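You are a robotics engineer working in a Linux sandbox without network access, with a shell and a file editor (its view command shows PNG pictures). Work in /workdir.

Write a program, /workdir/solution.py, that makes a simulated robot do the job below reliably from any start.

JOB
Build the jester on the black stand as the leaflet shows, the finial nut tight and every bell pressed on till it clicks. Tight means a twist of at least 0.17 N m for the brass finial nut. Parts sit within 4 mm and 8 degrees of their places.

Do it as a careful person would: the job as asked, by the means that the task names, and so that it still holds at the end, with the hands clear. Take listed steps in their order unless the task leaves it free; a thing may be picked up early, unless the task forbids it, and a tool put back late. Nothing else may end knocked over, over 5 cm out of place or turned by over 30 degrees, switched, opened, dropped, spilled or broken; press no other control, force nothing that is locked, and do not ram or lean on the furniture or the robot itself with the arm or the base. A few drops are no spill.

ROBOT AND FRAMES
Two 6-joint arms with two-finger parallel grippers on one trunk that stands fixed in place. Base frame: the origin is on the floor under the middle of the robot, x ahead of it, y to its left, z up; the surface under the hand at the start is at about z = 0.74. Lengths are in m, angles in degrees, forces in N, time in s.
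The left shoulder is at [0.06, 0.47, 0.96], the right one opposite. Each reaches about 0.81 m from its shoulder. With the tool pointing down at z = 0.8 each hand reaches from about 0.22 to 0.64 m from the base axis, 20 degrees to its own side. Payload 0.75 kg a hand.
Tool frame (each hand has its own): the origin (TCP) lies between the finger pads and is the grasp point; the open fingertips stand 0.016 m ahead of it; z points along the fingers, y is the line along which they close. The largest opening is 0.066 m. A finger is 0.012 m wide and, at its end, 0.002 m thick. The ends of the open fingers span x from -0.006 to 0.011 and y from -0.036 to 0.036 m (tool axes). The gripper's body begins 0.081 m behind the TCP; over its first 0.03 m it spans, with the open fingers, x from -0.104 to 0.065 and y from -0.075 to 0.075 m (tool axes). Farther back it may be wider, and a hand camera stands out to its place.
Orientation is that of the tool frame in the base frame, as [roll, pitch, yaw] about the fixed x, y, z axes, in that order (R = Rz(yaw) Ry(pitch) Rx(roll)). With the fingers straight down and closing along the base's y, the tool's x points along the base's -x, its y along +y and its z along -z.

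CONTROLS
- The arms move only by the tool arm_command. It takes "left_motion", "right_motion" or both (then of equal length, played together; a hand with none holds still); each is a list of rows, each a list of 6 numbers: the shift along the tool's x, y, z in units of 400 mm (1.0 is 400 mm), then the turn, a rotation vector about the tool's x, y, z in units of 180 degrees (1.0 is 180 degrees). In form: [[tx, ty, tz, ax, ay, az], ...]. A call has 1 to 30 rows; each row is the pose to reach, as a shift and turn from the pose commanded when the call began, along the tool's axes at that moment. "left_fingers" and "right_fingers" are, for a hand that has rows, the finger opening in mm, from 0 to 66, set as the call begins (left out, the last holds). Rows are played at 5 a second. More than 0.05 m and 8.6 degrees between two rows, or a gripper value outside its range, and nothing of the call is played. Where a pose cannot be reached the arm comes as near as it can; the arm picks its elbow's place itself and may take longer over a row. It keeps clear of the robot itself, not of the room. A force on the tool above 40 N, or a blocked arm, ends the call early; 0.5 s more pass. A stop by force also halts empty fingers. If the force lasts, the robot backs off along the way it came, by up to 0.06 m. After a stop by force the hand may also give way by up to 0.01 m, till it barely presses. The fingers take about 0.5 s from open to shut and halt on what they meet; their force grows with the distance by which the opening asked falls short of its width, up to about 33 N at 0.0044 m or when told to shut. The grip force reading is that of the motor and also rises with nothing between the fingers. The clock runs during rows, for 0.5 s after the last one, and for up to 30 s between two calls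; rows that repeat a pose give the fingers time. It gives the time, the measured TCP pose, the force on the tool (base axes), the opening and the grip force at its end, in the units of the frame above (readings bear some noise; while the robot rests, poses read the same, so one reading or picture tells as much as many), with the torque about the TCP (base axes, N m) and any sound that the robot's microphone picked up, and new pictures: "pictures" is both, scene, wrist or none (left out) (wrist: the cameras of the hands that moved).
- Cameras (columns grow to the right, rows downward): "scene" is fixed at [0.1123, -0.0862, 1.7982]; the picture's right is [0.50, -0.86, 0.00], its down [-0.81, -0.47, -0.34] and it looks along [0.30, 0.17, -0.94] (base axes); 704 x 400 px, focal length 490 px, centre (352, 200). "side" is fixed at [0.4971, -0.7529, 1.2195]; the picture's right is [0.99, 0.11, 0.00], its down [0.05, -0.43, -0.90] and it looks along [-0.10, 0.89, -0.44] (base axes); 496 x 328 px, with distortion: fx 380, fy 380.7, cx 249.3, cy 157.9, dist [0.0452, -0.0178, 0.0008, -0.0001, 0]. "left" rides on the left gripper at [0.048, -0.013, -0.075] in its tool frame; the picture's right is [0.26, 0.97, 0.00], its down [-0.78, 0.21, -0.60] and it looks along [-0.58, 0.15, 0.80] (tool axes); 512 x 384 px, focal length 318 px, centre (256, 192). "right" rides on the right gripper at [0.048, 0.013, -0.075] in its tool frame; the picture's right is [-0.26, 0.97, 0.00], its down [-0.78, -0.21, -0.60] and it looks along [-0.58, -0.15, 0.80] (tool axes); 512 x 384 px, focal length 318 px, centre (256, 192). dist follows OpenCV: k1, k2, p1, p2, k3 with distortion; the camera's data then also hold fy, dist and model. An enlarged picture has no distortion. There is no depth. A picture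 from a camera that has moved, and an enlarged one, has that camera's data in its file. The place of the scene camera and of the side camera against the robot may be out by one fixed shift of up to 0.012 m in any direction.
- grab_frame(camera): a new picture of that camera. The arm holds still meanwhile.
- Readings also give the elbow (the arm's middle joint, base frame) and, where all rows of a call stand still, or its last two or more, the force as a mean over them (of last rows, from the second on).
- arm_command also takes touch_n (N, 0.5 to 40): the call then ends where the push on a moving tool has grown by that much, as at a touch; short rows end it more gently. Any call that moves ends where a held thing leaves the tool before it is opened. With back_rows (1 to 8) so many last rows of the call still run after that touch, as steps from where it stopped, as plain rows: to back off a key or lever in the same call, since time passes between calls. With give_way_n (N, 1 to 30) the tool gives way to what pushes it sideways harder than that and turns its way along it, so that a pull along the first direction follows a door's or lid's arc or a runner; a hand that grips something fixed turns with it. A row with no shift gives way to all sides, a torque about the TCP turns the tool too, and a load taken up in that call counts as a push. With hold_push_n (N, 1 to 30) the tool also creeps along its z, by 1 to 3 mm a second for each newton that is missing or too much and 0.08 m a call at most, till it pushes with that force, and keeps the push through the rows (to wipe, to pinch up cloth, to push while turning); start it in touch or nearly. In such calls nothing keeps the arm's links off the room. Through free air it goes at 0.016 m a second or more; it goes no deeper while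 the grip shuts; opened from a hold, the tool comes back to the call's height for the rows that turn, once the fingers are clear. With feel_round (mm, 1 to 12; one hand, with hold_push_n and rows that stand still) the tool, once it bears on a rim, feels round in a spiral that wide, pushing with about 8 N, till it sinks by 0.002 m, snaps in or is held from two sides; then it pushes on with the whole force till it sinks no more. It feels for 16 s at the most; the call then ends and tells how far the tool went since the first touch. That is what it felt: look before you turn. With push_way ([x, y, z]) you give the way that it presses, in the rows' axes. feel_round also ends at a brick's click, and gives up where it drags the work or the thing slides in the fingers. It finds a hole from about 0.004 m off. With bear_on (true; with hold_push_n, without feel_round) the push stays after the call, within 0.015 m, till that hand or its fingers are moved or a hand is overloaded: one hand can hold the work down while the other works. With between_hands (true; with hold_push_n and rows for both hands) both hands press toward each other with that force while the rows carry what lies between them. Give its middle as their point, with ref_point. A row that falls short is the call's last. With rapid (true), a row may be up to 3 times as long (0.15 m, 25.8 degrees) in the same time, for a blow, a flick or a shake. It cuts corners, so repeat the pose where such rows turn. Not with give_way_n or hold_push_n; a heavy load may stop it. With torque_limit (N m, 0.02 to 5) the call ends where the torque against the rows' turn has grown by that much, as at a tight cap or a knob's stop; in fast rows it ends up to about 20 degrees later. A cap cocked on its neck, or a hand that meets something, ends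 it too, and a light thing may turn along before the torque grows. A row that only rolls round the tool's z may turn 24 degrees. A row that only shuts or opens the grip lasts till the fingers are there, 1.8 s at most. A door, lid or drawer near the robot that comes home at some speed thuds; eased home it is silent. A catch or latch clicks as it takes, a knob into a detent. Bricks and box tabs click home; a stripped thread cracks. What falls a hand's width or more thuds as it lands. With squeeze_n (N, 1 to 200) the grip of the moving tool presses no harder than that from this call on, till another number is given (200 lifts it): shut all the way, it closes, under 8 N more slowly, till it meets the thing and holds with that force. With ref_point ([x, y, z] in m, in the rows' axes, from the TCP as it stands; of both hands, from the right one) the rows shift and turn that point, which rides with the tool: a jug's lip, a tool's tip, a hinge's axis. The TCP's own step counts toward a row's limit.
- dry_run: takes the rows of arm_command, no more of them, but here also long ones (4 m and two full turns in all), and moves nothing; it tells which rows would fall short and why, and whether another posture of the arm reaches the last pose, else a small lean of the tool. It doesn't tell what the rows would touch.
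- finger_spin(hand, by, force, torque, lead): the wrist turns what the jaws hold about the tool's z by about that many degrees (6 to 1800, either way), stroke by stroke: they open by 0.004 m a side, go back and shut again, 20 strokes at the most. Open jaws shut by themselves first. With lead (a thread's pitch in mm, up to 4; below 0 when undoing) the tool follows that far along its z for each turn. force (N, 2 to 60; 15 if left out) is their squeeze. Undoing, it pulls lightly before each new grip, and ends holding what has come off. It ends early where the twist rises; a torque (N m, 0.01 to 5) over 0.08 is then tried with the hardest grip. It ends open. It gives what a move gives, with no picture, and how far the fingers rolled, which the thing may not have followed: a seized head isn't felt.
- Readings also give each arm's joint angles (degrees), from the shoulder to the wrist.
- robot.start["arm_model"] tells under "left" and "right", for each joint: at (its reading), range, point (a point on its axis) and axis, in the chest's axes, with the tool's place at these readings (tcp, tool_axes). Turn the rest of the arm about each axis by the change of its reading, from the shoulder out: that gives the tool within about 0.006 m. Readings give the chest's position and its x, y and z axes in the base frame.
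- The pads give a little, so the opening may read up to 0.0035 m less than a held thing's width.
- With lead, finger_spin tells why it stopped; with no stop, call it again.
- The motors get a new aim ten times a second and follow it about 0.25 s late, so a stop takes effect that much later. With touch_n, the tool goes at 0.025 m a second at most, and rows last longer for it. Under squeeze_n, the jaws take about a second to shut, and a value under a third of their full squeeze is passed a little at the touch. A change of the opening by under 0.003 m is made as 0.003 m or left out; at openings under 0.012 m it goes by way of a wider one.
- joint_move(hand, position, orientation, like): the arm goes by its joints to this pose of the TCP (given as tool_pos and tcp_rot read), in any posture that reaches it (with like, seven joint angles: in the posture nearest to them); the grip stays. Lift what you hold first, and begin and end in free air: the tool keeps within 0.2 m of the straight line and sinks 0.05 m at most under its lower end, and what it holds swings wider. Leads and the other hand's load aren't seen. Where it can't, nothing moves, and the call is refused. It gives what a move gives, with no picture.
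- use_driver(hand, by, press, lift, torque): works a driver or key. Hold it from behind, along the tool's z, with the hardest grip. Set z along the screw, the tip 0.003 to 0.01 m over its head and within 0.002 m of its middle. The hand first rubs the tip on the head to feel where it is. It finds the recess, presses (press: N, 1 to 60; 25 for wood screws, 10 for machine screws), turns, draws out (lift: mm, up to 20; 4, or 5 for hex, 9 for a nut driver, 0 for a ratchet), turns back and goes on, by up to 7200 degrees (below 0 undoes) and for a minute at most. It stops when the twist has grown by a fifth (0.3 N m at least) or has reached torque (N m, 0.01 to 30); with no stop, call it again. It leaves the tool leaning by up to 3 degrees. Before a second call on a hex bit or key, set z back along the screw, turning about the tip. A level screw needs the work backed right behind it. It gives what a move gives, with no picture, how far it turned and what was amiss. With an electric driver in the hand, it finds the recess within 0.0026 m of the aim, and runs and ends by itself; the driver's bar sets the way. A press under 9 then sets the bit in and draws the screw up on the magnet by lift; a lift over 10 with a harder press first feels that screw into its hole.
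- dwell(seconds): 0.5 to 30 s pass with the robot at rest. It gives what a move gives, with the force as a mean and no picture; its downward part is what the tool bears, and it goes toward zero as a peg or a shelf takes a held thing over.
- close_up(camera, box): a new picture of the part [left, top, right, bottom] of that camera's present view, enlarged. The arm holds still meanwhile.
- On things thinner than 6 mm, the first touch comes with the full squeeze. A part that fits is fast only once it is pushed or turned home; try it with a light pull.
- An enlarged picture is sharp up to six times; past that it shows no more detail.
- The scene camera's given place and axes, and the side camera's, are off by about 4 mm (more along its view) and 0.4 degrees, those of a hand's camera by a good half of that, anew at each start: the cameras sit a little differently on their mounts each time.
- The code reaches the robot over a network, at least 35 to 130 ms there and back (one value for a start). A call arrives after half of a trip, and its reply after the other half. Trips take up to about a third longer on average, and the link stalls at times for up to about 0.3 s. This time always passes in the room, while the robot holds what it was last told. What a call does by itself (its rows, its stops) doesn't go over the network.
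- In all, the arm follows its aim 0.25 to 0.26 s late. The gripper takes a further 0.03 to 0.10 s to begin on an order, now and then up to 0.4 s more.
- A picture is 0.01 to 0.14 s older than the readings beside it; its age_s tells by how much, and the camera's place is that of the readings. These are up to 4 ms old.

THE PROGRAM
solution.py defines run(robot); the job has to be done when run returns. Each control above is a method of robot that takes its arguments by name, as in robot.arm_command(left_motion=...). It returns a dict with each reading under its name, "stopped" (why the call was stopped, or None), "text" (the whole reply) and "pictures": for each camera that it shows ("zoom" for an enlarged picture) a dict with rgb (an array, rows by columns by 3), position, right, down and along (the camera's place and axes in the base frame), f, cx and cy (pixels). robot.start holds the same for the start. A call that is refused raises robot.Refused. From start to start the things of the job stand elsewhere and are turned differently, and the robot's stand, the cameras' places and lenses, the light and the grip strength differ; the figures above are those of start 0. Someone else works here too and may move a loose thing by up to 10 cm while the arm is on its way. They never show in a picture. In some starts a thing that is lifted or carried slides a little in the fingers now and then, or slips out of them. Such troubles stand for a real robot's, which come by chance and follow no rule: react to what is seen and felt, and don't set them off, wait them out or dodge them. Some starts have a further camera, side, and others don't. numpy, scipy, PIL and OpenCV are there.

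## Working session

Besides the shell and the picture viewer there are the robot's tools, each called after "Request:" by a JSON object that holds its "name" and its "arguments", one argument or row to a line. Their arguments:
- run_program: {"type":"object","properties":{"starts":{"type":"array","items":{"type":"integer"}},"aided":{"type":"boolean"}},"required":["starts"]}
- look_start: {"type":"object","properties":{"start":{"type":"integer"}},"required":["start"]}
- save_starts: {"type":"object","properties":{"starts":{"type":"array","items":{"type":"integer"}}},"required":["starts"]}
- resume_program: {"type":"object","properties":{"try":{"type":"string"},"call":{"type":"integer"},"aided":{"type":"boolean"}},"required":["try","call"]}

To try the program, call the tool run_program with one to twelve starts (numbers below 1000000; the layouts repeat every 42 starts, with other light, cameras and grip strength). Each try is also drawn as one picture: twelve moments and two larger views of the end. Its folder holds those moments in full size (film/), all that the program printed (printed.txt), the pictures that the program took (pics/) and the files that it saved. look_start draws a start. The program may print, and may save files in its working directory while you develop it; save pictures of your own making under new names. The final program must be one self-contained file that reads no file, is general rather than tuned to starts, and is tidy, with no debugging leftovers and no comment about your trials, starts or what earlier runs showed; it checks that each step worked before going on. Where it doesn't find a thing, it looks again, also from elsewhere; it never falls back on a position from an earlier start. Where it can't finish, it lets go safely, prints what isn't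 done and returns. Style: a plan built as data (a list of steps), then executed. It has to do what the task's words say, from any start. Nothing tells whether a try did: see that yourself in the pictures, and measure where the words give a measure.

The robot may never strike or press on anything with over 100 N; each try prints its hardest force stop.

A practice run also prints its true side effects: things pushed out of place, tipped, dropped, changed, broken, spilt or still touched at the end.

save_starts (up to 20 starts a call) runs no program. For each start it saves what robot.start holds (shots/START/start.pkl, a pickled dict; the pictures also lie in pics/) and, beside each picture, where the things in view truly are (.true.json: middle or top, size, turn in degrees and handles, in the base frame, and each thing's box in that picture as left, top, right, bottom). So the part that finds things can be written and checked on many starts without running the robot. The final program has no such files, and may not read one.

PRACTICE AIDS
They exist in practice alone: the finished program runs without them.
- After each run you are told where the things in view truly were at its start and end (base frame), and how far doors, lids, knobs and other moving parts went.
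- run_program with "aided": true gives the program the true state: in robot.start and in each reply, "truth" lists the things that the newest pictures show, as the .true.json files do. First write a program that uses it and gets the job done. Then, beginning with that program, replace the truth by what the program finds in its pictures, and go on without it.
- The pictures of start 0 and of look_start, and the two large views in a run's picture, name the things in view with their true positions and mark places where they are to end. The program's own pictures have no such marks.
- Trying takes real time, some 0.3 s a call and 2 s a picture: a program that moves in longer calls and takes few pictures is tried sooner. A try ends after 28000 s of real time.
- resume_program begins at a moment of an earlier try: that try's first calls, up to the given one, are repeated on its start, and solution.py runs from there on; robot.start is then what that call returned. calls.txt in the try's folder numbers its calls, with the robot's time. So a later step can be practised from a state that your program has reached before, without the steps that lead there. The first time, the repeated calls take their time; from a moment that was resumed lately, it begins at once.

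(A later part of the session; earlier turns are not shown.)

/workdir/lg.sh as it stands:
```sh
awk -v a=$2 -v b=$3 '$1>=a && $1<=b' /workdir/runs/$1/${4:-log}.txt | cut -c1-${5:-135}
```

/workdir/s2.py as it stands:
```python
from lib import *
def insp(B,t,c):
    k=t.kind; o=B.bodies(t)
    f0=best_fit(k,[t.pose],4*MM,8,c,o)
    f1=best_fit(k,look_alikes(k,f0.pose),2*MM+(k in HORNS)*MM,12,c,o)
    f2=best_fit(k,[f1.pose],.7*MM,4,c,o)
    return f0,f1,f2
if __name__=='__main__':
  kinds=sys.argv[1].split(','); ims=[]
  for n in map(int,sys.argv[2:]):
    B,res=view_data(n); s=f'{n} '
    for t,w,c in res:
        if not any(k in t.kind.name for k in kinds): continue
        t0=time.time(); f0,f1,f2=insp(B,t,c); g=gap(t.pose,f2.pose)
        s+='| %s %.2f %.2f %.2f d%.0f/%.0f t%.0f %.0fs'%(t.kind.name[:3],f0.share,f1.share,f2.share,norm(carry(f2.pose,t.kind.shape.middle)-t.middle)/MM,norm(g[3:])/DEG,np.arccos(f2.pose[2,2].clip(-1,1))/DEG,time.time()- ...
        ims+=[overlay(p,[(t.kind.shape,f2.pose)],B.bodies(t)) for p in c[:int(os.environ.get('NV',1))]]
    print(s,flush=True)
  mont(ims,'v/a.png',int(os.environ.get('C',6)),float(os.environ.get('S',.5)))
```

View /workdir/v/a.png

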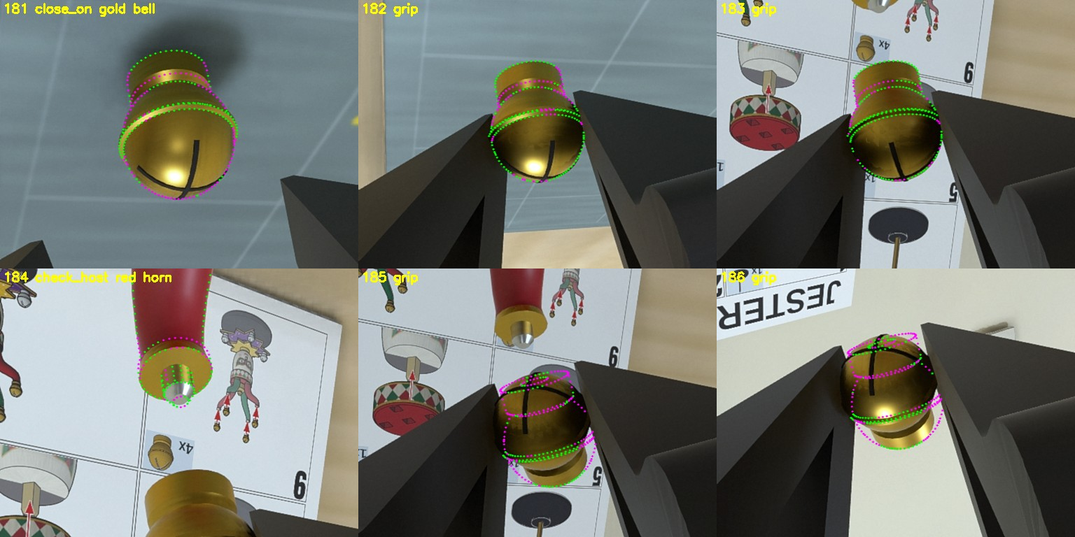

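```bash
cd /workdir && (sh lg.sh 033_start0 1234 1469; sh lg.sh 033_start5 1701 1909; cat runs/03[12]_start7/log.txt | awk '/FIT gold/{on=1} on') | grep "sink\|push\|snap\|Setb" | cut -c1-100 | sed 's/  */ /g' | head -90
```

```text
1274 sink [-0.4 -0.0 6.5] -> [2.4 -1.3 -1.0] True F [9.1 -7.4 8.3] lean 22
1275 push [-2.0 2.2 -7.0] [-0.2 0.5 -0.2] F [5.4 -6.4 12.4]
1276 push [-2.8 3.1 -10.0] [-0.1 -0.1 -0.6] F [11.1 -11.4 18.4]
1277 push [-3.6 4.1 -13.0] [-0.5 0.4 -0.3] F [9.2 -9.8 18.5]
1278 push [-4.5 5.0 -16.0] [-1.2 1.7 -2.4] F [15.2 -15.2 25.1]
1279 push [-5.3 6.0 -19.0] [-0.9 1.0 -4.3] F [16.1 -16.7 28.1]
1280 >> 1280 heard: snap
1280 push [-0.8 5.3 -17.0] [-2.2 0.5 -8.1] F [0.3 -3.5 17.9]
1365 sink [-0.4 0.2 8.0] -> [0.2 0.6 1.3] True F [1.7 -1.1 4.2] lean 22
1366 push [-2.3 -1.9 -7.0] [-0.2 1.4 -2.3] F [7.1 -0.7 11.4]
1367 push [-3.3 -2.7 -10.0] [1.1 2.4 -1.3] F [12.3 -1.8 18.7]
1368 >> 1368 heard: snap
1368 push [-4.3 -3.6 -13.0] [-0.5 0.8 -1.1] F [13.0 0.3 21.4]
1414 sink [-0.2 -0.2 6.3] -> [1.0 -0.4 1.4] True F [2.1 3.6 3.1] lean 40
1415 >> 1415 heard: snap
1415 push [2.3 2.0 -7.0] [0.4 -0.6 -4.3] F [1.8 6.3 12.4]
1461 sink [-0.3 0.0 7.6] -> [1.0 0.3 0.5] True F [1.0 -2.1 4.5] lean 18
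1462 push [1.8 -2.5 -7.0] [-0.5 0.2 -1.2] F [-0.6 0.6 11.5]
1463 >> 1463 heard: snap
1463 push [2.6 -3.5 -10.0] [0.3 -0.1 -1.1] F [0.2 1.1 18.1]
1745 sink [0.9 -0.9 6.6] -> [2.6 -0.2 -0.8] True F [4.9 6.2 7.5] lean 43
1746 push [-1.8 2.4 -7.0] [0.8 -0.5 -1.2] F [2.8 -3.7 11.8]
1747 push [-2.6 3.4 -10.0] [-0.2 0.1 -0.4] F [7.2 0.6 16.4]
1748 >> 1748 heard: snap
1748 push [-3.4 4.4 -13.0] [-1.1 -2.2 -3.8] F [7.8 -1.3 18.1]
1794 sink [-0.8 0.3 5.9] -> [0.5 0.4 1.4] True F [2.0 -1.7 4.3] lean 23
1795 push [-2.5 -1.7 -7.0] [-0.7 2.4 -3.0] F [4.9 0.8 10.1]
1796 push [-3.6 -2.4 -10.0] [2.1 1.6 -2.0] F [11.3 -2.2 18.2]
1797 push [-4.6 -3.1 -13.0] [-2.0 1.6 -1.0] F [1.6 7.2 16.0]
1798 push [-5.7 -3.8 -16.0] [0.3 -0.5 -5.0] F [13.4 -0.0 23.3]
1799 push [-6.8 -4.5 -19.0] [-1.1 -0.9 -0.5] F [11.5 2.2 24.5]
1800 >> 1800 heard: snap
1800 push [-2.1 -4.0 -17.0] [-3.4 -2.5 -7.0] F [8.7 2.1 18.8]
1849 sink [0.1 -0.4 8.3] -> [-0.1 1.2 0.2] True F [2.6 4.8 8.1] lean 35
1850 push [2.5 1.7 -7.0] [-0.7 -0.1 -1.0] F [-3.1 -3.5 9.5]
1851 >> 1851 heard: snap
1851 push [3.6 2.5 -10.0] [-0.1 0.7 -0.8] F [-0.5 2.6 17.3]
1899 sink [-0.1 0.3 7.4] -> [0.2 0.1 0.2] True F [1.0 -1.5 4.8] lean 18
1900 push [1.7 -2.5 -7.0] [-0.3 0.6 -2.0] F [-3.0 3.5 8.1]
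1901 push [2.4 -3.5 -10.0] [0.8 0.2 -1.9] F [0.5 0.4 18.6]
1902 push [3.2 -4.6 -13.0] [0.4 0.4 -2.2] F [0.5 1.2 21.1]
1903 >> 1903 heard: snap
1903 push [3.9 -5.7 -16.0] [0.0 -0.0 -3.5] F [-0.2 2.0 22.5]
1487 sink [0.2 -0.2 6.3] -> [0.8 0.7 1.1] True F [2.5 2.0 3.3] lean 41
1488 push [0.0 0.0 -7.0] [3.9 -4.4 -4.1] F [2.8 1.2 9.9]
1489 push [0.0 0.0 -11.0] [1.2 -2.4 -2.3] F [5.5 5.5 16.1]
1490 >> 1490 heard: snap
1490 push [0.0 0.0 -14.0] [-1.1 -1.7 -2.1] F [-0.8 -0.4 16.4]
1571 sink [-0.4 -0.7 6.4] -> [-0.7 -0.7 0.3] True F [2.2 -1.4 3.5] lean 21
1572 push [0.0 0.0 -7.0] [1.3 2.1 -1.2] F [2.9 0.5 9.3]
1573 push [0.0 0.0 -11.0] [1.5 3.6 -1.7] F [6.5 -1.4 14.3]
1574 push [0.0 0.0 -14.0] [0.5 2.6 -1.9] F [7.1 -2.6 19.1]
1575 push [0.0 0.0 -17.0] [-0.0 2.5 -1.1] F [6.1 -2.7 20.6]
1576 push [4.0 0.0 -17.0] [-0.4 2.3 -2.5] F [3.6 -0.7 20.6]
1577 push [0.0 0.0 -20.0] [0.3 2.6 -1.8] F [9.4 -3.8 26.6]
1578 push [5.0 0.0 -20.0] [-1.0 2.1 -3.1] F [6.0 -3.1 24.0]
1579 push [5.0 0.0 -23.0] [-6.7 -4.7 -4.2] F [1.8 -4.1 22.1]
1580 Setback: the left arm was stopped: stopped in row 6 (left hand): the force on the tool passed i
1635 sink [-0.4 0.0 6.6] -> [-0.0 -0.3 0.7] True F [1.4 -2.0 3.2] lean 13
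1636 push [0.0 0.0 -7.0] [0.3 -0.1 -0.7] F [6.2 -3.4 13.9]
1637 >> 1637 heard: snap
1637 push [0.0 0.0 -11.0] [-0.1 0.5 -1.2] F [7.6 -4.3 17.9]
1686 sink [-0.1 -0.0 7.3] -> [-0.0 -0.0 0.3] True F [1.8 -1.7 3.0] lean 16
1687 push [0.0 0.0 -7.0] [-2.6 -1.0 -2.3] F [0.7 -2.7 8.9]
1688 >> 1688 heard: snap
1688 push [0.0 0.0 -11.0] [-3.6 -1.4 -3.1] F [3.1 -6.4 15.4]
1702 Setback: the gold bell is not where it was
1489 sink [-0.3 -0.1 6.1] -> [-0.4 0.5 1.0] True F [1.4 2.0 3.9] lean 46
1490 push [-2.0 2.3 -7.0] [0.7 -1.5 -1.4] F [4.4 0.5 10.1]
1491 push [-2.8 3.3 -10.0] [1.3 -1.2 -1.1] F [8.4 1.9 16.3]
1492 >> 1492 heard: snap
1492 push [-3.7 4.3 -13.0] [-0.1 -1.4 -2.0] F [11.3 2.3 19.4]
1570 sink [0.2 -0.1 8.0] -> [-0.2 -1.2 0.8] True F [2.1 -1.0 3.2] lean 22
1571 push [-2.4 -1.8 -7.0] [0.2 0.7 -0.9] F [5.5 0.7 10.9]
1572 push [-3.5 -2.6 -10.0] [-0.0 1.3 -0.6] F [9.0 0.2 17.5]
1573 push [-4.5 -3.4 -13.0] [0.3 0.5 -0.5] F [12.2 -0.3 21.8]
1574 >> 1574 heard: snap
1574 push [-5.5 -4.2 -16.0] [-1.0 0.3 -1.4] F [11.6 1.6 22.4]
1621 sink [0.3 -0.2 6.8] -> [0.3 -0.4 -0.0] True F [2.6 -4.1 6.2] lean 9
1622 push [2.3 2.0 -7.0] [0.5 -0.1 -0.3] F [2.9 -6.9 14.7]
1623 push [3.3 2.8 -10.0] [-1.6 -0.7 -1.3] F [-1.7 -5.5 14.3]
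1624 >> 1624 heard: snap
1624 push [4.3 3.6 -13.0] [-2.1 -0.4 -1.9] F [0.5 -11.2 20.9]
1657 Setback: the red horn is not where it was
1689 Setback: the red horn is not where it was
1721 Setback: the red horn is not where it was
1753 Setback: the red horn is not where it was
1785 Setback: the red horn is not where it was
```

```bash
cd /workdir && sh lg.sh 033_start6 853 1040 | grep "FIT\|inspect\|take\|Setb\|set_down\|hand_over" | cut -c1-110; echo;  sh lg.sh 033_start2 888 1022 | grep "FIT\|inspect\|take\|Setb\|set_down\|hand_over" | cut -c1-110; cat p1.py
```

```text
 853 FIT red horn t 1595 real 1990
 861    inspect red horn 0.68 [594.1 112.3 756.4] moved 0.9 tilt 90 #90
 861   take left red horn cost 1.0 w 14/19 lean 25 tilt 8 [20.4 1.7 37.3]
 874   set_down
 890    inspect red horn 0.68 [338.1 441.7 756.2] moved 0.9 tilt 90 #93
 890   take left red horn cost 0.5 w 16/26 lean 8 tilt 2 [5.3 -0.6 23.4]
 903   set_down
 918    inspect red horn 0.67 [336.4 440.8 756.4] moved 2.1 tilt 90 #96
 918   take left red horn cost 0.5 w 16/26 lean 8 tilt 2 [5.3 -0.6 23.4]
 931   set_down
 948    inspect red horn 0.68 [337.3 440.8 756.2] moved 1.8 tilt 90 #99
 948   take left red horn cost 0.5 w 16/26 lean 8 tilt 2 [5.3 -0.6 23.4]
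 964   set_down
 970 Setback: the red horn does not come to lie handily
 974 FIT red horn t 1818 real 2185
 984    inspect red horn 0.57 [606.2 -119.1 755.5] moved 1.0 tilt 90 #102
 995   take right red horn cost 0.8 w 17/27 lean 32 tilt 2 [2.0 0.2 16.6]
1014   hand_over
1017   take left red horn cost 0.6 w 13/22 lean 42 tilt 37 [21.8 0.1 38.2]

 888 FIT silver bell t 1771 real 1881
 907    inspect silver bell 0.38 [399.2 -16.7 754.8] moved 6.8 tilt 84 #88
 907   take right silver bell cost 3.7 w 19/29 lean 9 tilt 2 [0.0 0.0 12.2]
 920   set_down
 935    inspect silver bell 0.37 [396.0 -14.6 755.5] moved 4.2 tilt 101 #91
 935   take right silver bell cost 4.0 w 19/29 lean 1 tilt 1 [0.0 -0.0 12.2]
 947   set_down
 963    inspect silver bell 0.36 [391.4 -16.0 755.9] moved 3.3 tilt 88 #94
 963   take right silver bell cost 4.0 w 19/29 lean 12 tilt 0 [0.0 0.0 12.2]
 976   set_down
 999    inspect silver bell 0.36 [385.2 -24.6 755.7] moved 8.3 tilt 85 #97
 999   take right silver bell cost 3.7 w 19/29 lean 10 tilt 0 [0.0 0.0 12.2]
1015   set_down
1022 Setback: the silver bell does not come to lie handily
from lib import *
from s2 import insp
def scene(n):
    f=f'v/scene{n}.pkl'
    B,res=view_data(n); B.things=list(B.things)
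    if not os.path.exists(f):
        for t,w,c in res:
            s=insp(B,t,c)[2]
            if s.share>.25: t.pose=s.pose
        pickle.dump([t.pose for t in B.things],open(f,'wb'))
    for t,p in zip(B.things,load(f)): t.pose=p; t.host=None
    return B
def opts(B,t,seats,rise):
    k=t.kind; t0=time.time()
    P={a:Holds(B,a,t,k.grasps,t.pose,LIFT) for a in B.arms}; Q={a:Holds(B,a,t,k.grasps,seats,rise) for a in B.arms}
    s=' '.join(n+' %.1f/%.1f'%tuple(best_grasp(*[h[a] for h in H])[0] for a in B.arms) for n,H in (('pick',[P]),('put',[Q]),('both',[P,Q])))+' %.0fs'%(time.time()-t0)
    if k in HORNS:
        t0=time.time(); s+=' meet %.1f/%.1f'%tuple(best_grasp(P[B.other(a)],Meeting(B,t,k.grasps,Q[a]),patience=50)[0] if P[B.other(a)].costs.min()<np.inf else np.inf for a in B.arms)+' %.0fs'%(time.time()-t0)
        t0=time.time(); c,g=cheapest([best_grasp(Holds(B,a,t,k.makeshifts,t.pose,LIFT)) for a in B.arms]); s+=' rough %.1f %.0fs'%(c,time.time()-t0)
        if g: T=t.pose@g.frame; s+=' own %.1f w %.0f/%.0f lean %.0f tilt %.0f'%(g.cost,g.width/MM,g.opening/MM,np.arccos(-T[2,2])/DEG,np.arcsin(abs(T[2,1]))/DEG)
    return s
if __name__=='__main__':
  for n in map(int,sys.argv[1:]):
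    B=scene(n); S=B.those(STAND)[0]; print(n,[norm((origin(S.pose)-a.chain.shoulder)[:2]).round(2) for a in B.arms])
    for k,z in ((RUFF,38),(FRILL,54),(HEAD,67),(CROWN,123),(NUT,145)): B.those(k)[0].pose=S.pose@shift(z*MM*Z)
    for t,p in zip(B.those(SILVER_BELL),RUFF_PINS): t.pose=S.pose@shift((p+38*Z)*MM)
    seats=S.pose@spins(4)@shift((CROWN_HOLE+123*Z)*MM); far=-norm(origin(seats)-B.arms[0].chain.shoulder,axis=1)
    for j in np.argsort(far):
        t=B.those(HORNS[j%2])[j//2]; print('  ',j,opts(B,t,seats[j],.03),flush=True); t.pose=seats[j]
```

```bash
cd /workdir && wc -l src/* && cat src/a_*.py src/b_*.py
```

```text
   117 src/a_geometry.py
   298 src/b_shapes.py
   118 src/c_chain.py
   196 src/d_picture.py
   147 src/e_fit.py
   169 src/f_arm.py
   207 src/g_bench.py
   169 src/h_search.py
   149 src/i_handling.py
    92 src/j_survey.py
   135 src/k_hands.py
   170 src/l_fitting.py
   118 src/m_nut.py
   154 src/n_plan.py
  2239 total
"""Builds the jester on its stand, step by step as the leaflet shows."""
import contextlib
import functools
import itertools
import re
from dataclasses import dataclass

import cv2
import numpy as np
from numpy.linalg import norm
from scipy.interpolate import CubicSpline
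from scipy.ndimage import gaussian_filter1d
from scipy.spatial import cKDTree
from scipy.spatial.transform import Rotation

MM = 1e-3
DEG = np.pi / 180
X, Y, Z = np.eye(3)
TABLE_Z = 0.740
MAT_Z = 0.749
MAT_HALF = np.array([0.16, 0.40])
FULLY_OPEN = 0.066


class Setback(Exception):
    """An attempt did not work; the step may be tried again."""


# ---------------------------------------------------------------- frames

def unit(v):
    v = np.asarray(v, float)
    return v / np.maximum(norm(v, axis=-1, keepdims=True), 1e-12)


def dot(a, b):
    return np.einsum('...i,...i', a, b)


def frame(rotvec=(0, 0, 0), origin=(0, 0, 0)):
    """4 x 4 frames from rotation vectors and origins; both may be stacks."""
    rotvec, origin = np.broadcast_arrays(np.asarray(rotvec, float), np.asarray(origin, float))
    lead = rotvec.shape[:-1]
    out = np.zeros(lead + (4, 4))
    out[..., :3, :3] = Rotation.from_rotvec(rotvec.reshape(-1, 3).copy()).as_matrix().reshape(lead + (3, 3))
    out[..., :3, 3] = origin
    out[..., 3, 3] = 1
    return out


def axes(x, y, z, origin):
    columns = np.stack(np.broadcast_arrays(x, y, z, origin), -1)
    return np.concatenate([columns, np.broadcast_to([0, 0, 0, 1.], columns.shape[:-2] + (1, 4))], -2)


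def shift(by):
    return axes(X, Y, Z, np.asarray(by, float))


def turn(axis, angle):
    return frame(np.multiply.outer(angle, axis))


def inverse(pose):
    return np.linalg.inv(pose)


def origin(pose):
    return pose[..., :3, 3]


def swing(pose, vectors):
    return vectors @ np.swapaxes(pose[..., :3, :3], -1, -2)


def carry(pose, points):
    points = np.asarray(points, float)
    return swing(pose, points) + (origin(pose) if points.ndim == 1 else origin(pose)[..., None, :])


def rotvec_of(pose):
    return Rotation.from_matrix(pose[..., :3, :3].reshape(-1, 3, 3)).as_rotvec().reshape(pose.shape[:-2] + (3,))


def gap(start, end):
    """Shift and turn (outer axes, about the frame's own origin) that lead from start to end."""
    return np.concatenate([origin(end) - origin(start), rotvec_of(end @ inverse(start))], -1)


def nudged(pose, step):
    """The converse of gap."""
    step = np.asarray(step, float)
    out = frame(step[..., 3:]) @ pose
    out[..., :3, 3] = origin(pose) + step[..., :3]
    return out


def spread(metres, degrees):
    """Covariance of a pose from the standard deviations of its shift and turn."""
    return np.diag(np.r_[np.broadcast_to(metres, 3), np.broadcast_to(degrees, 3) * DEG] ** 2)


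def azimuth(v):
    return np.arctan2(v[..., 1], v[..., 0])


def wrapped(value, period=2 * np.pi):
    return (value + period / 2) % period - period / 2


def lattice(*ranges):
    return np.array(list(itertools.product(*ranges)), float)


def tool_axes(heading, tilt, roll=0.):
    """Fingers down, leaning by tilt toward the heading, then rolled about themselves."""
    return turn(Z, heading) @ turn(Y, np.pi - np.asarray(tilt)) @ turn(Z, roll)


# ---------------------------------------------------------------- shapes

ANY, PURPLE, YELLOW, RED, GREEN, WHITE, DARK, WOOD, SILVER = PAINTS = range(9)


def polygon(radii, count):
    """Points round a closed outline whose corners lie at equal angles."""
    angles = np.linspace(0, 2 * np.pi, len(radii) + 1)
    corners = np.append(radii, radii[0]) * np.exp(1j * angles)
    return np.interp(np.arange(count) * 2 * np.pi / count, angles, corners)


def square(side):
    return [side / 2, side / 2 ** 0.5] * 4


def loft(sections, paints, count=32, at=(0, 0)):
    """Level outlines (radius or corner radii, height; in mm), and the paint between each two."""
    rings = []
    for radii, height in sections:
        flat = polygon(radii if np.ndim(radii) else [radii] * count, count) + complex(*at)
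        rings.append(np.stack([flat.real, flat.imag, np.full(count, height)], -1))
    return np.array(rings) * MM, paints


def bar(sections, paint=DARK):
    """A closed run of rectangles (height, x from, x to, y from, y to; in mm)."""
    rings = [[(x1, y0, z), (x1, y1, z), (x0, y1, z), (x0, y0, z)] for z, x0, x1, y0, y1 in sections]
    ends = [0.99 * np.mean(ring, 0) + 0.01 * np.array(ring) for ring in (rings[0], rings[-1])]
    return np.array(ends[:1] + rings + ends[1:]) * MM, paint


def subdivided(counts):
    """For items cut into so many pieces: each piece's item, and the share of it at the piece's middle."""
    item = np.repeat(np.arange(len(counts)), counts)
    return item, (np.arange(len(item)) - (np.cumsum(counts) - counts)[item] + 0.5) / counts[item]


class Shape:
    """A painted surface of four-cornered faces, with points along its edges and all over its skin."""

    def __init__(self, *lofts, grain=2 * MM, middle=None):
        quads, paints, neighbours = [], [], []
        for rings, paint in lofts:
            ahead = np.roll(rings, -1, 1)
            faces = np.stack([rings[:-1], ahead[:-1], ahead[1:], rings[1:]], 2)
            index = sum(map(len, quads)) + np.arange(faces[..., 0, 0].size).reshape(faces.shape[:2])
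            neighbours.append(np.stack([np.roll(index, -1, 1), np.r_[index[1:], index[-1:]]], -1).reshape(-1, 2))
            paints.append(np.array([np.broadcast_to(p, index.shape[1]) for p in
                                    (paint if isinstance(paint, list) else [paint] * len(index))]).ravel())
            quads.append(faces.reshape(-1, 4, 3))
        self.quads, self.paints = np.concatenate(quads), np.concatenate(paints)
        a, b, c, d = np.moveaxis(self.quads, 1, 0)
        self.normals = unit(np.cross(c - a, d - b))
        self.middle = (a.min(0) + c.max(0)) / 2 if middle is None else middle
        self.radius = norm(self.quads - self.middle, axis=-1).max()

        starts, runs = np.r_[b, c], np.r_[c - b, d - c]
        lengths = norm(runs, axis=1)
        counts = (lengths / (0.7 * grain)).astype(int) + 1
        edge, share = subdivided(counts)
        self.points, self.runs = starts[edge] + share[:, None] * runs[edge], (runs / counts[:, None])[edge]
        self.sides = np.stack([np.tile(np.arange(len(a)), 2), np.concatenate(neighbours).T.ravel()], -1)[edge]
        self.marked = ((dot(*self.normals[self.sides.T]) < np.cos(28 * DEG))
                       | np.not_equal(*self.paints[self.sides.T]))

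        face, u = subdivided((np.maximum(norm(b - a, axis=1), norm(c - d, axis=1)) * 2 / grain).astype(int) + 1)
        low, high = a[face] + u[:, None] * (b - a)[face], d[face] + u[:, None] * (c - d)[face]
        strip, v = subdivided((norm(high - low, axis=1) * 2 / grain).astype(int) + 1)
        skin = low[strip] + v[:, None] * (high - low)[strip]
        kept = sparse(skin, grain)
        self.skin, self.skin_faces = skin[kept], face[strip[kept]]


def sparse(points, grain):
    """The numbers of some of the points, about a grain apart."""
    return np.unique(np.round(points / grain) @ [1, 1e3, 1e6], return_index=True)[1]


def thinned(points, grain):
    return points[sparse(points, grain)]


def ring_of(radius, count, first=0.):
    angles = first + np.arange(count) * 2 * np.pi / count
    return radius * np.stack([np.cos(angles), np.sin(angles)], -1)


def bored(sections, paints, count=32):
    """A loft with the square hole for the post through it."""
    ends = [(square(8.4), sections[k][1]) for k in (0, -1)]
    return loft(ends[:1] + sections + ends[::-1], [ANY] + paints + [DARK], count)


def dots(radius):
    return [loft([(1.8, 4), (1.8, 4.02), (0.01, 4.02)], WHITE, 8, at) for at in ring_of(radius, 8)]


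def pin(x, y, z):
    return loft([(2.3, z), (2.3, z + 3.2), (1.2, z + PIN_LENGTH), (0.01, z + PIN_LENGTH)], ANY, 12, (x, y))


def ruff_shape():
    rim, field = [58, 42.1, 76, 42.1] * 4, [55.15, 39.4, 70.55, 39.4] * 4
    plate = bored([(rim, 0), (rim, 4), (field, 4), (15, 4), (15, 14.6), (11, 16)], [YELLOW] * 2 + [PURPLE] * 4)
    return Shape(plate, *dots(39), *[pin(*at) for at in RUFF_PINS])


def frill_shape():
    rim = [45, 29.1] * 8
    return Shape(bored([(rim, 0), (rim, 4), (13, 4), (13, 11.6), (9.5, 13)], [YELLOW] * 5), *dots(30.4))


def head_shape():
    heights = np.linspace(0, 56, 15)
    radii = CubicSpline(np.linspace(0, 56, 7), [12.7, 23.15, 26.55, 27.87, 27.7, 26.35, 24])(heights)
    face = np.where(abs(wrapped(np.arange(0.5, 48) * 7.5 - 45, 360)) < 97.5, WHITE, DARK)
    return Shape(bored(list(zip(radii, heights)), [face] * 14 + [np.where(face == WHITE, WHITE, ANY)], 48))


def crown_shape():
    band = bored([(29.4, 0), (29.5, 2.5), (30.1, 18.2), (30.2, 20.4), (28.6, 22)], [YELLOW, ANY, YELLOW, RED, RED], 48)
    hole = [(square(8.5), 22.02), (square(8.4), 22.02), (0.01, 22.02)]
    return Shape(band, *[loft(hole, [RED, DARK], 8, at) for at in ring_of(CROWN_HOLE[0], 4)])


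def nut_shape():
    sections = [(0.01, 0), (11.3, 0), (12.5, 2.2), (12.5, 13.7), (4.8, 17.3), (6.5, 21.6), (4, 25.7), (0.01, 26.8)]
    return Shape(loft(sections, YELLOW), grain=1.5 * MM)


def bell_shape(radius, middle, paint):
    def arc(start, end, count):
        return [(radius * np.cos(a), middle + radius * np.sin(a)) for a in np.linspace(start, end, count)]

    body = arc(np.arcsin((4.6 - middle) / radius), -0.06, 5) + [(radius + 0.55, middle)] + arc(0.06, 1.57, 9)
    return Shape(loft([(0.01, 4), (2.5, 0), (6.25, 0), (6.25, 4)] + body, paint, 24), grain=1.5 * MM, middle=middle * MM * Z)


def horn_line(u):
    """Middle, direction and radius (mm) of a horn, from its foot (0) to its tip (8)."""
    knots = [(0, 0, 3.45, 8.4), (0.5, 0, 11.5, 8.6), (3.8, 0, 20.7, 8.3), (9.25, 0, 29.05, 7.65), (17.25, 0, 35.5, 7.05),
             (25.4, 0, 40.5, 6.45), (33.15, 0, 45.75, 5.85), (38.15, 0, 52.55, 5), (38.85, 0, 58.5, 4.65)]
    line = CubicSpline(range(9), knots, bc_type=((1, [0, 0, 8.5, 0]), (1, [0, 0, 6.5, -0.4])))
    return line(u)[:, :3], unit(line(u, 1)[:, :3]), line(u)[:, 3]


def horn_shape(paint):
    middles, ways, radii = horn_line(np.linspace(0, 8, 25))
    rings = middles[:, None] + radii[:, None, None] * (ring_of(1, 20) @ np.stack([np.cross(Y, ways), 0 * ways + Y], 1))
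    tenon = loft([(0.01, -TENON), (square(5.6), -TENON), (square(8.1), 3 - TENON), (square(8.1), 0)], WOOD, 8)
    bands = [loft([(0.01, low), (radius, low), (radius, high), (0.01, high)], YELLOW, 20, (x, 0))
             for x, radius, low, high in ((0, 8.4, 0, 3.45), (HORN_PIN[0], 5.45, 58.5, HORN_PIN[2]))]
    return Shape((rings * MM, paint), tenon, *bands, pin(*HORN_PIN), grain=1.5 * MM)


def stand_shape():
    foot = loft([(70, 0), (70, 12), (60, 15), (24.3, 17.3), (19.8, 29), (22, 37), (22, 38), (square(8), 38)], DARK, 48)
    post = loft([(square(8), 38), (square(8), 141), (square(5.6), 144), (0.01, 144)], YELLOW, 8)
    return Shape(foot, post, loft([(2.9, 144), (2.9, 154.4), (1.9, 156), (0.01, 156)], YELLOW, 16))


def leaflet_shape():
    """With its prop; only the foot of the page is painted, as the hands' cameras see little more."""
    sections = [(height, 0.577 * height, 155, -210, 210) for height in (0, 60, 260)]
    return Shape(bar(sections, [ANY, (ANY, ANY, WHITE, ANY), ANY, ANY]), grain=6 * MM)


def finger_shape(sides, opening=0):
    """One finger or both; only the edges of the front part are exact, so only those are kept."""
    rim = [(-1.4, 16), (8.4, 16), (20, -37.5), (28, -42), (31, -50), (24, -72), (-20, -72), (-25, -50), (-22, -37.5)]
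    slot = [(2.1, -1.6), (2.2, -1.6), (9, -37.5), (11, -43), (19, -50), (19, -53), (-13, -53), (-13, -50), (-12, -37.5)]
    inner, outer = [7, 5.75, -0.1], [26, 22.7, 1.9]
    rings = np.array([[(x, opening / 2 + np.interp(z, [-72, -37.5, 16], depths), z) for x, z in outline]
                      for outline, depths in ((rim, inner), (rim, outer), (slot, outer), (slot, inner), (rim, inner),
                                              (rim, np.add(inner, 0.01)))])
    shape = Shape(*[(rings[:, ::side] * [MM, side * MM, MM], DARK) for side in sides], grain=3 * MM)
    front = shape.points[:, 2] > -26 * MM
    shape.points, shape.runs, shape.sides, shape.marked = (
        values[front] for values in (shape.points, shape.runs, shape.sides, shape.marked))
    shape.skin = np.r_[shape.points, thinned(shape.skin, 7 * MM)]
    return shape


POST_TOP = 156
PIN_LENGTH = 4.8
TENON = 18.3
RUFF_PINS = np.c_[ring_of(57, 4, 45 * DEG), [4] * 4]
CROWN_HOLE = np.array([22, 0, 22])
HORN_PIN = np.array([38.85, 0, 60.2])
FINGERS = {side: finger_shape([side]) for side in (1, -1)}
OPEN = finger_shape((1, -1), 66.4)
FINGERTIP = np.array([3.3, 0, 16]) * MM
PALM = Shape(bar([(-101, -19, 27, -76, 76), (-74, -19, 27, -76, 76)]),
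             bar([(-94, 27, 66, -26, 26), (-72, 42, 62, -26, 26)]),
             bar([(-136, -39, 14, -18, 18), (-86, -39, 14, -18, 18)]),
             bar([(-140, -80, -39, -22, 22), (-120, -108, -39, -22, 22), (-96, -98, -90, -22, 22)]),
             loft([(1, -235), (38, -225), (38, -136), (1, -136)], DARK, 8), grain=12 * MM)
HAND = np.r_[finger_shape((1, -1), 16).skin, finger_shape((1, -1), 30).skin, PALM.skin]
FOREARM = Shape(bar([(-30, -20, 290, -35, 35), (30, -20, 290, -35, 35)]), grain=25 * MM)


# ---------------------------------------------------------------- kinds of things and how they are held

@dataclass
class Grasps:
    """Tool frames in a thing's own, each with the width held, the opening for going round it, and a cost."""
    frame: np.ndarray
    width: np.ndarray
    opening: np.ndarray
    cost: np.ndarray

    def __getitem__(self, which):
        return Grasps(self.frame[which], self.width[which], self.opening[which], self.cost[which])


@dataclass(eq=False)
class Kind:
    """clarity: the share of its edges that a good close picture shows; lean: how far it may lie tilted;
    makeshifts: grasps that only serve to get it out of an awkward place."""
    name: str
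    shape: Shape
    paint: int
    symmetry: int
    clarity: float
    lean: int = 0
    grasps: Grasps = None
    makeshifts: Grasps = None


@dataclass(eq=False)
class Thing:
    """host: the thing on which it has been fitted; lay: its pose when it was last picked up."""
    kind: Kind
    pose: np.ndarray
    host: 'Thing' = None
    lay: np.ndarray = None
    tries: int = 0

    @property
    def body(self):
        return self.kind.shape, self.pose

    @property
    def middle(self):
        return carry(self.pose, self.kind.shape.middle)


def round_grasps(width, height, floor, headings=range(0, 360, 15)):
    """Across a round body at a height, the fingertips staying above the floor (mm); from the side for a fallen one."""
    heading, pitch = lattice(headings, np.r_[np.arange(-52.5, 53, 7.5), -125, -100, -75, 75, 100, 125]).T * DEG
    beyond = np.minimum((height - floor - 5 * abs(np.sin(pitch))) / np.cos(pitch), height - floor)
    beyond = np.where(abs(pitch) < 1, beyond, 0.6 * (height - floor)) * MM
    grasps = shift(height * MM * Z) @ tool_axes(heading, pitch) @ shift(beyond[:, None] * Z - FINGERTIP)
    widths = np.full(len(grasps), width * MM)
    return Grasps(grasps, widths, np.minimum(widths + 10 * MM, FULLY_OPEN), np.minimum(2.5 * (pitch - 0.1) ** 2, 4))


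def horn_grasps(places, skews, depths, slack):
    """Across the horn at places along it, so many degrees askew, the fingertips so many mm past its middle."""
    line, _, girths = horn_line(np.linspace(0, 8, 31))
    line, girths = np.r_[line, np.outer([-3, -7, -11, -15], Z)], np.r_[girths, [4.7] * 4]
    roll, pitch, flip = lattice(range(0, 360, 12), range(-60, 61, 10), [0, 180]).T * DEG
    found = []
    for u, skew, depth in itertools.product(places, skews, depths):
        (middle,), (way,), (radius,) = horn_line([u]) if u > 0 else ([-11 * Z], [Z], [4.1])
        tips = (axes(way, Y, np.cross(way, Y), middle * MM) @ turn(X, roll) @ tool_axes(skew * DEG, pitch, flip)
                @ shift((depth - 2.5 * abs(np.sin(pitch)))[:, None] * MM * Z))
        x, y, z = np.moveaxis(carry(inverse(tips), line * MM), -1, 0) / MM
        outside = np.hypot(np.maximum(z, 0), np.maximum(abs(x) - 5 + 0.3 * np.minimum(z, 0), 0))
        bulge = abs(y) + np.sqrt(np.maximum(girths ** 2 - outside ** 2, 0)) + 0.1 * np.minimum(z + 5, 0)
        excess = np.maximum(np.where(outside < girths, bulge, 0).max(1) - radius, 0)
        costs = pitch ** 2 + 0.5 * excess + 0.08 * (u - 2.8) ** 2 + ((5 - depth) / 3) ** 2
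        columns = tips @ shift(-FINGERTIP), 0 * costs + 2 * MM * radius, 2 * MM * (radius + excess + slack), costs
        found.append([column[excess < 1.3 + 0.2 * abs(skew)] for column in columns])
    return Grasps(*map(np.concatenate, zip(*found)))


HORN_GRASPS = (horn_grasps(np.arange(0.8, 6.1, 0.75), [0], [5], 4),
               horn_grasps([-1, 0.7, 1.6, 2.5, 3.4, 4.3, 5.2, 6.1, 7], [-36, -18, 0, 18, 36], [3, 0.5], 2.2))
ROUND = 24
CLEAR_OF_NOSE = [*range(0, 91, 15), *range(180, 271, 15)]
LEAFLET = Kind('leaflet', leaflet_shape(), WHITE, 1, 0.6)
RACK = Kind('rack', Shape(bar([(z, -50, 50, -110, 110) for z in (0, 24)], WOOD), grain=3 * MM), WOOD, 2, 0.8)
STAND = Kind('stand', stand_shape(), DARK, 4, 0.62)
RUFF = Kind('ruff', ruff_shape(), PURPLE, 4, 0.36, 5, round_grasps(30, 11, 5.5))
FRILL = Kind('frill', frill_shape(), YELLOW, 4, 0.55, 10, round_grasps(26, 9.5, 5.2))
HEAD = Kind('head', head_shape(), WHITE, 1, 0.6, 120, round_grasps(55.6, 31, 20, CLEAR_OF_NOSE))
CROWN = Kind('crown', crown_shape(), RED, 4, 0.4, 10, round_grasps(59.6, 12, 4))
NUT = Kind('nut', nut_shape(), YELLOW, ROUND, 0.52, 120, round_grasps(25, 9, 3))
SILVER_BELL = Kind('silver bell', bell_shape(9.5, 12.15, SILVER), SILVER, ROUND, 0.46, 120, round_grasps(19, 12.2, 5.5))
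GOLD_BELL = Kind('gold bell', bell_shape(8.5, 11.3, YELLOW), YELLOW, ROUND, 0.5, 120, round_grasps(17, 11.3, 5))
RED_HORN = Kind('red horn', horn_shape(RED), RED, 1, 0.6, 150, *HORN_GRASPS)
GREEN_HORN = Kind('green horn', horn_shape(GREEN), GREEN, 1, 0.52, 150, *HORN_GRASPS)
HORNS, BELLS = (RED_HORN, GREEN_HORN), (SILVER_BELL, GOLD_BELL)
STOCK = [RACK, LEAFLET, STAND, RUFF, FRILL, CROWN, HEAD, *HORNS * 2, NUT] + [GOLD_BELL] * 4 + [SILVER_BELL] * 4
```

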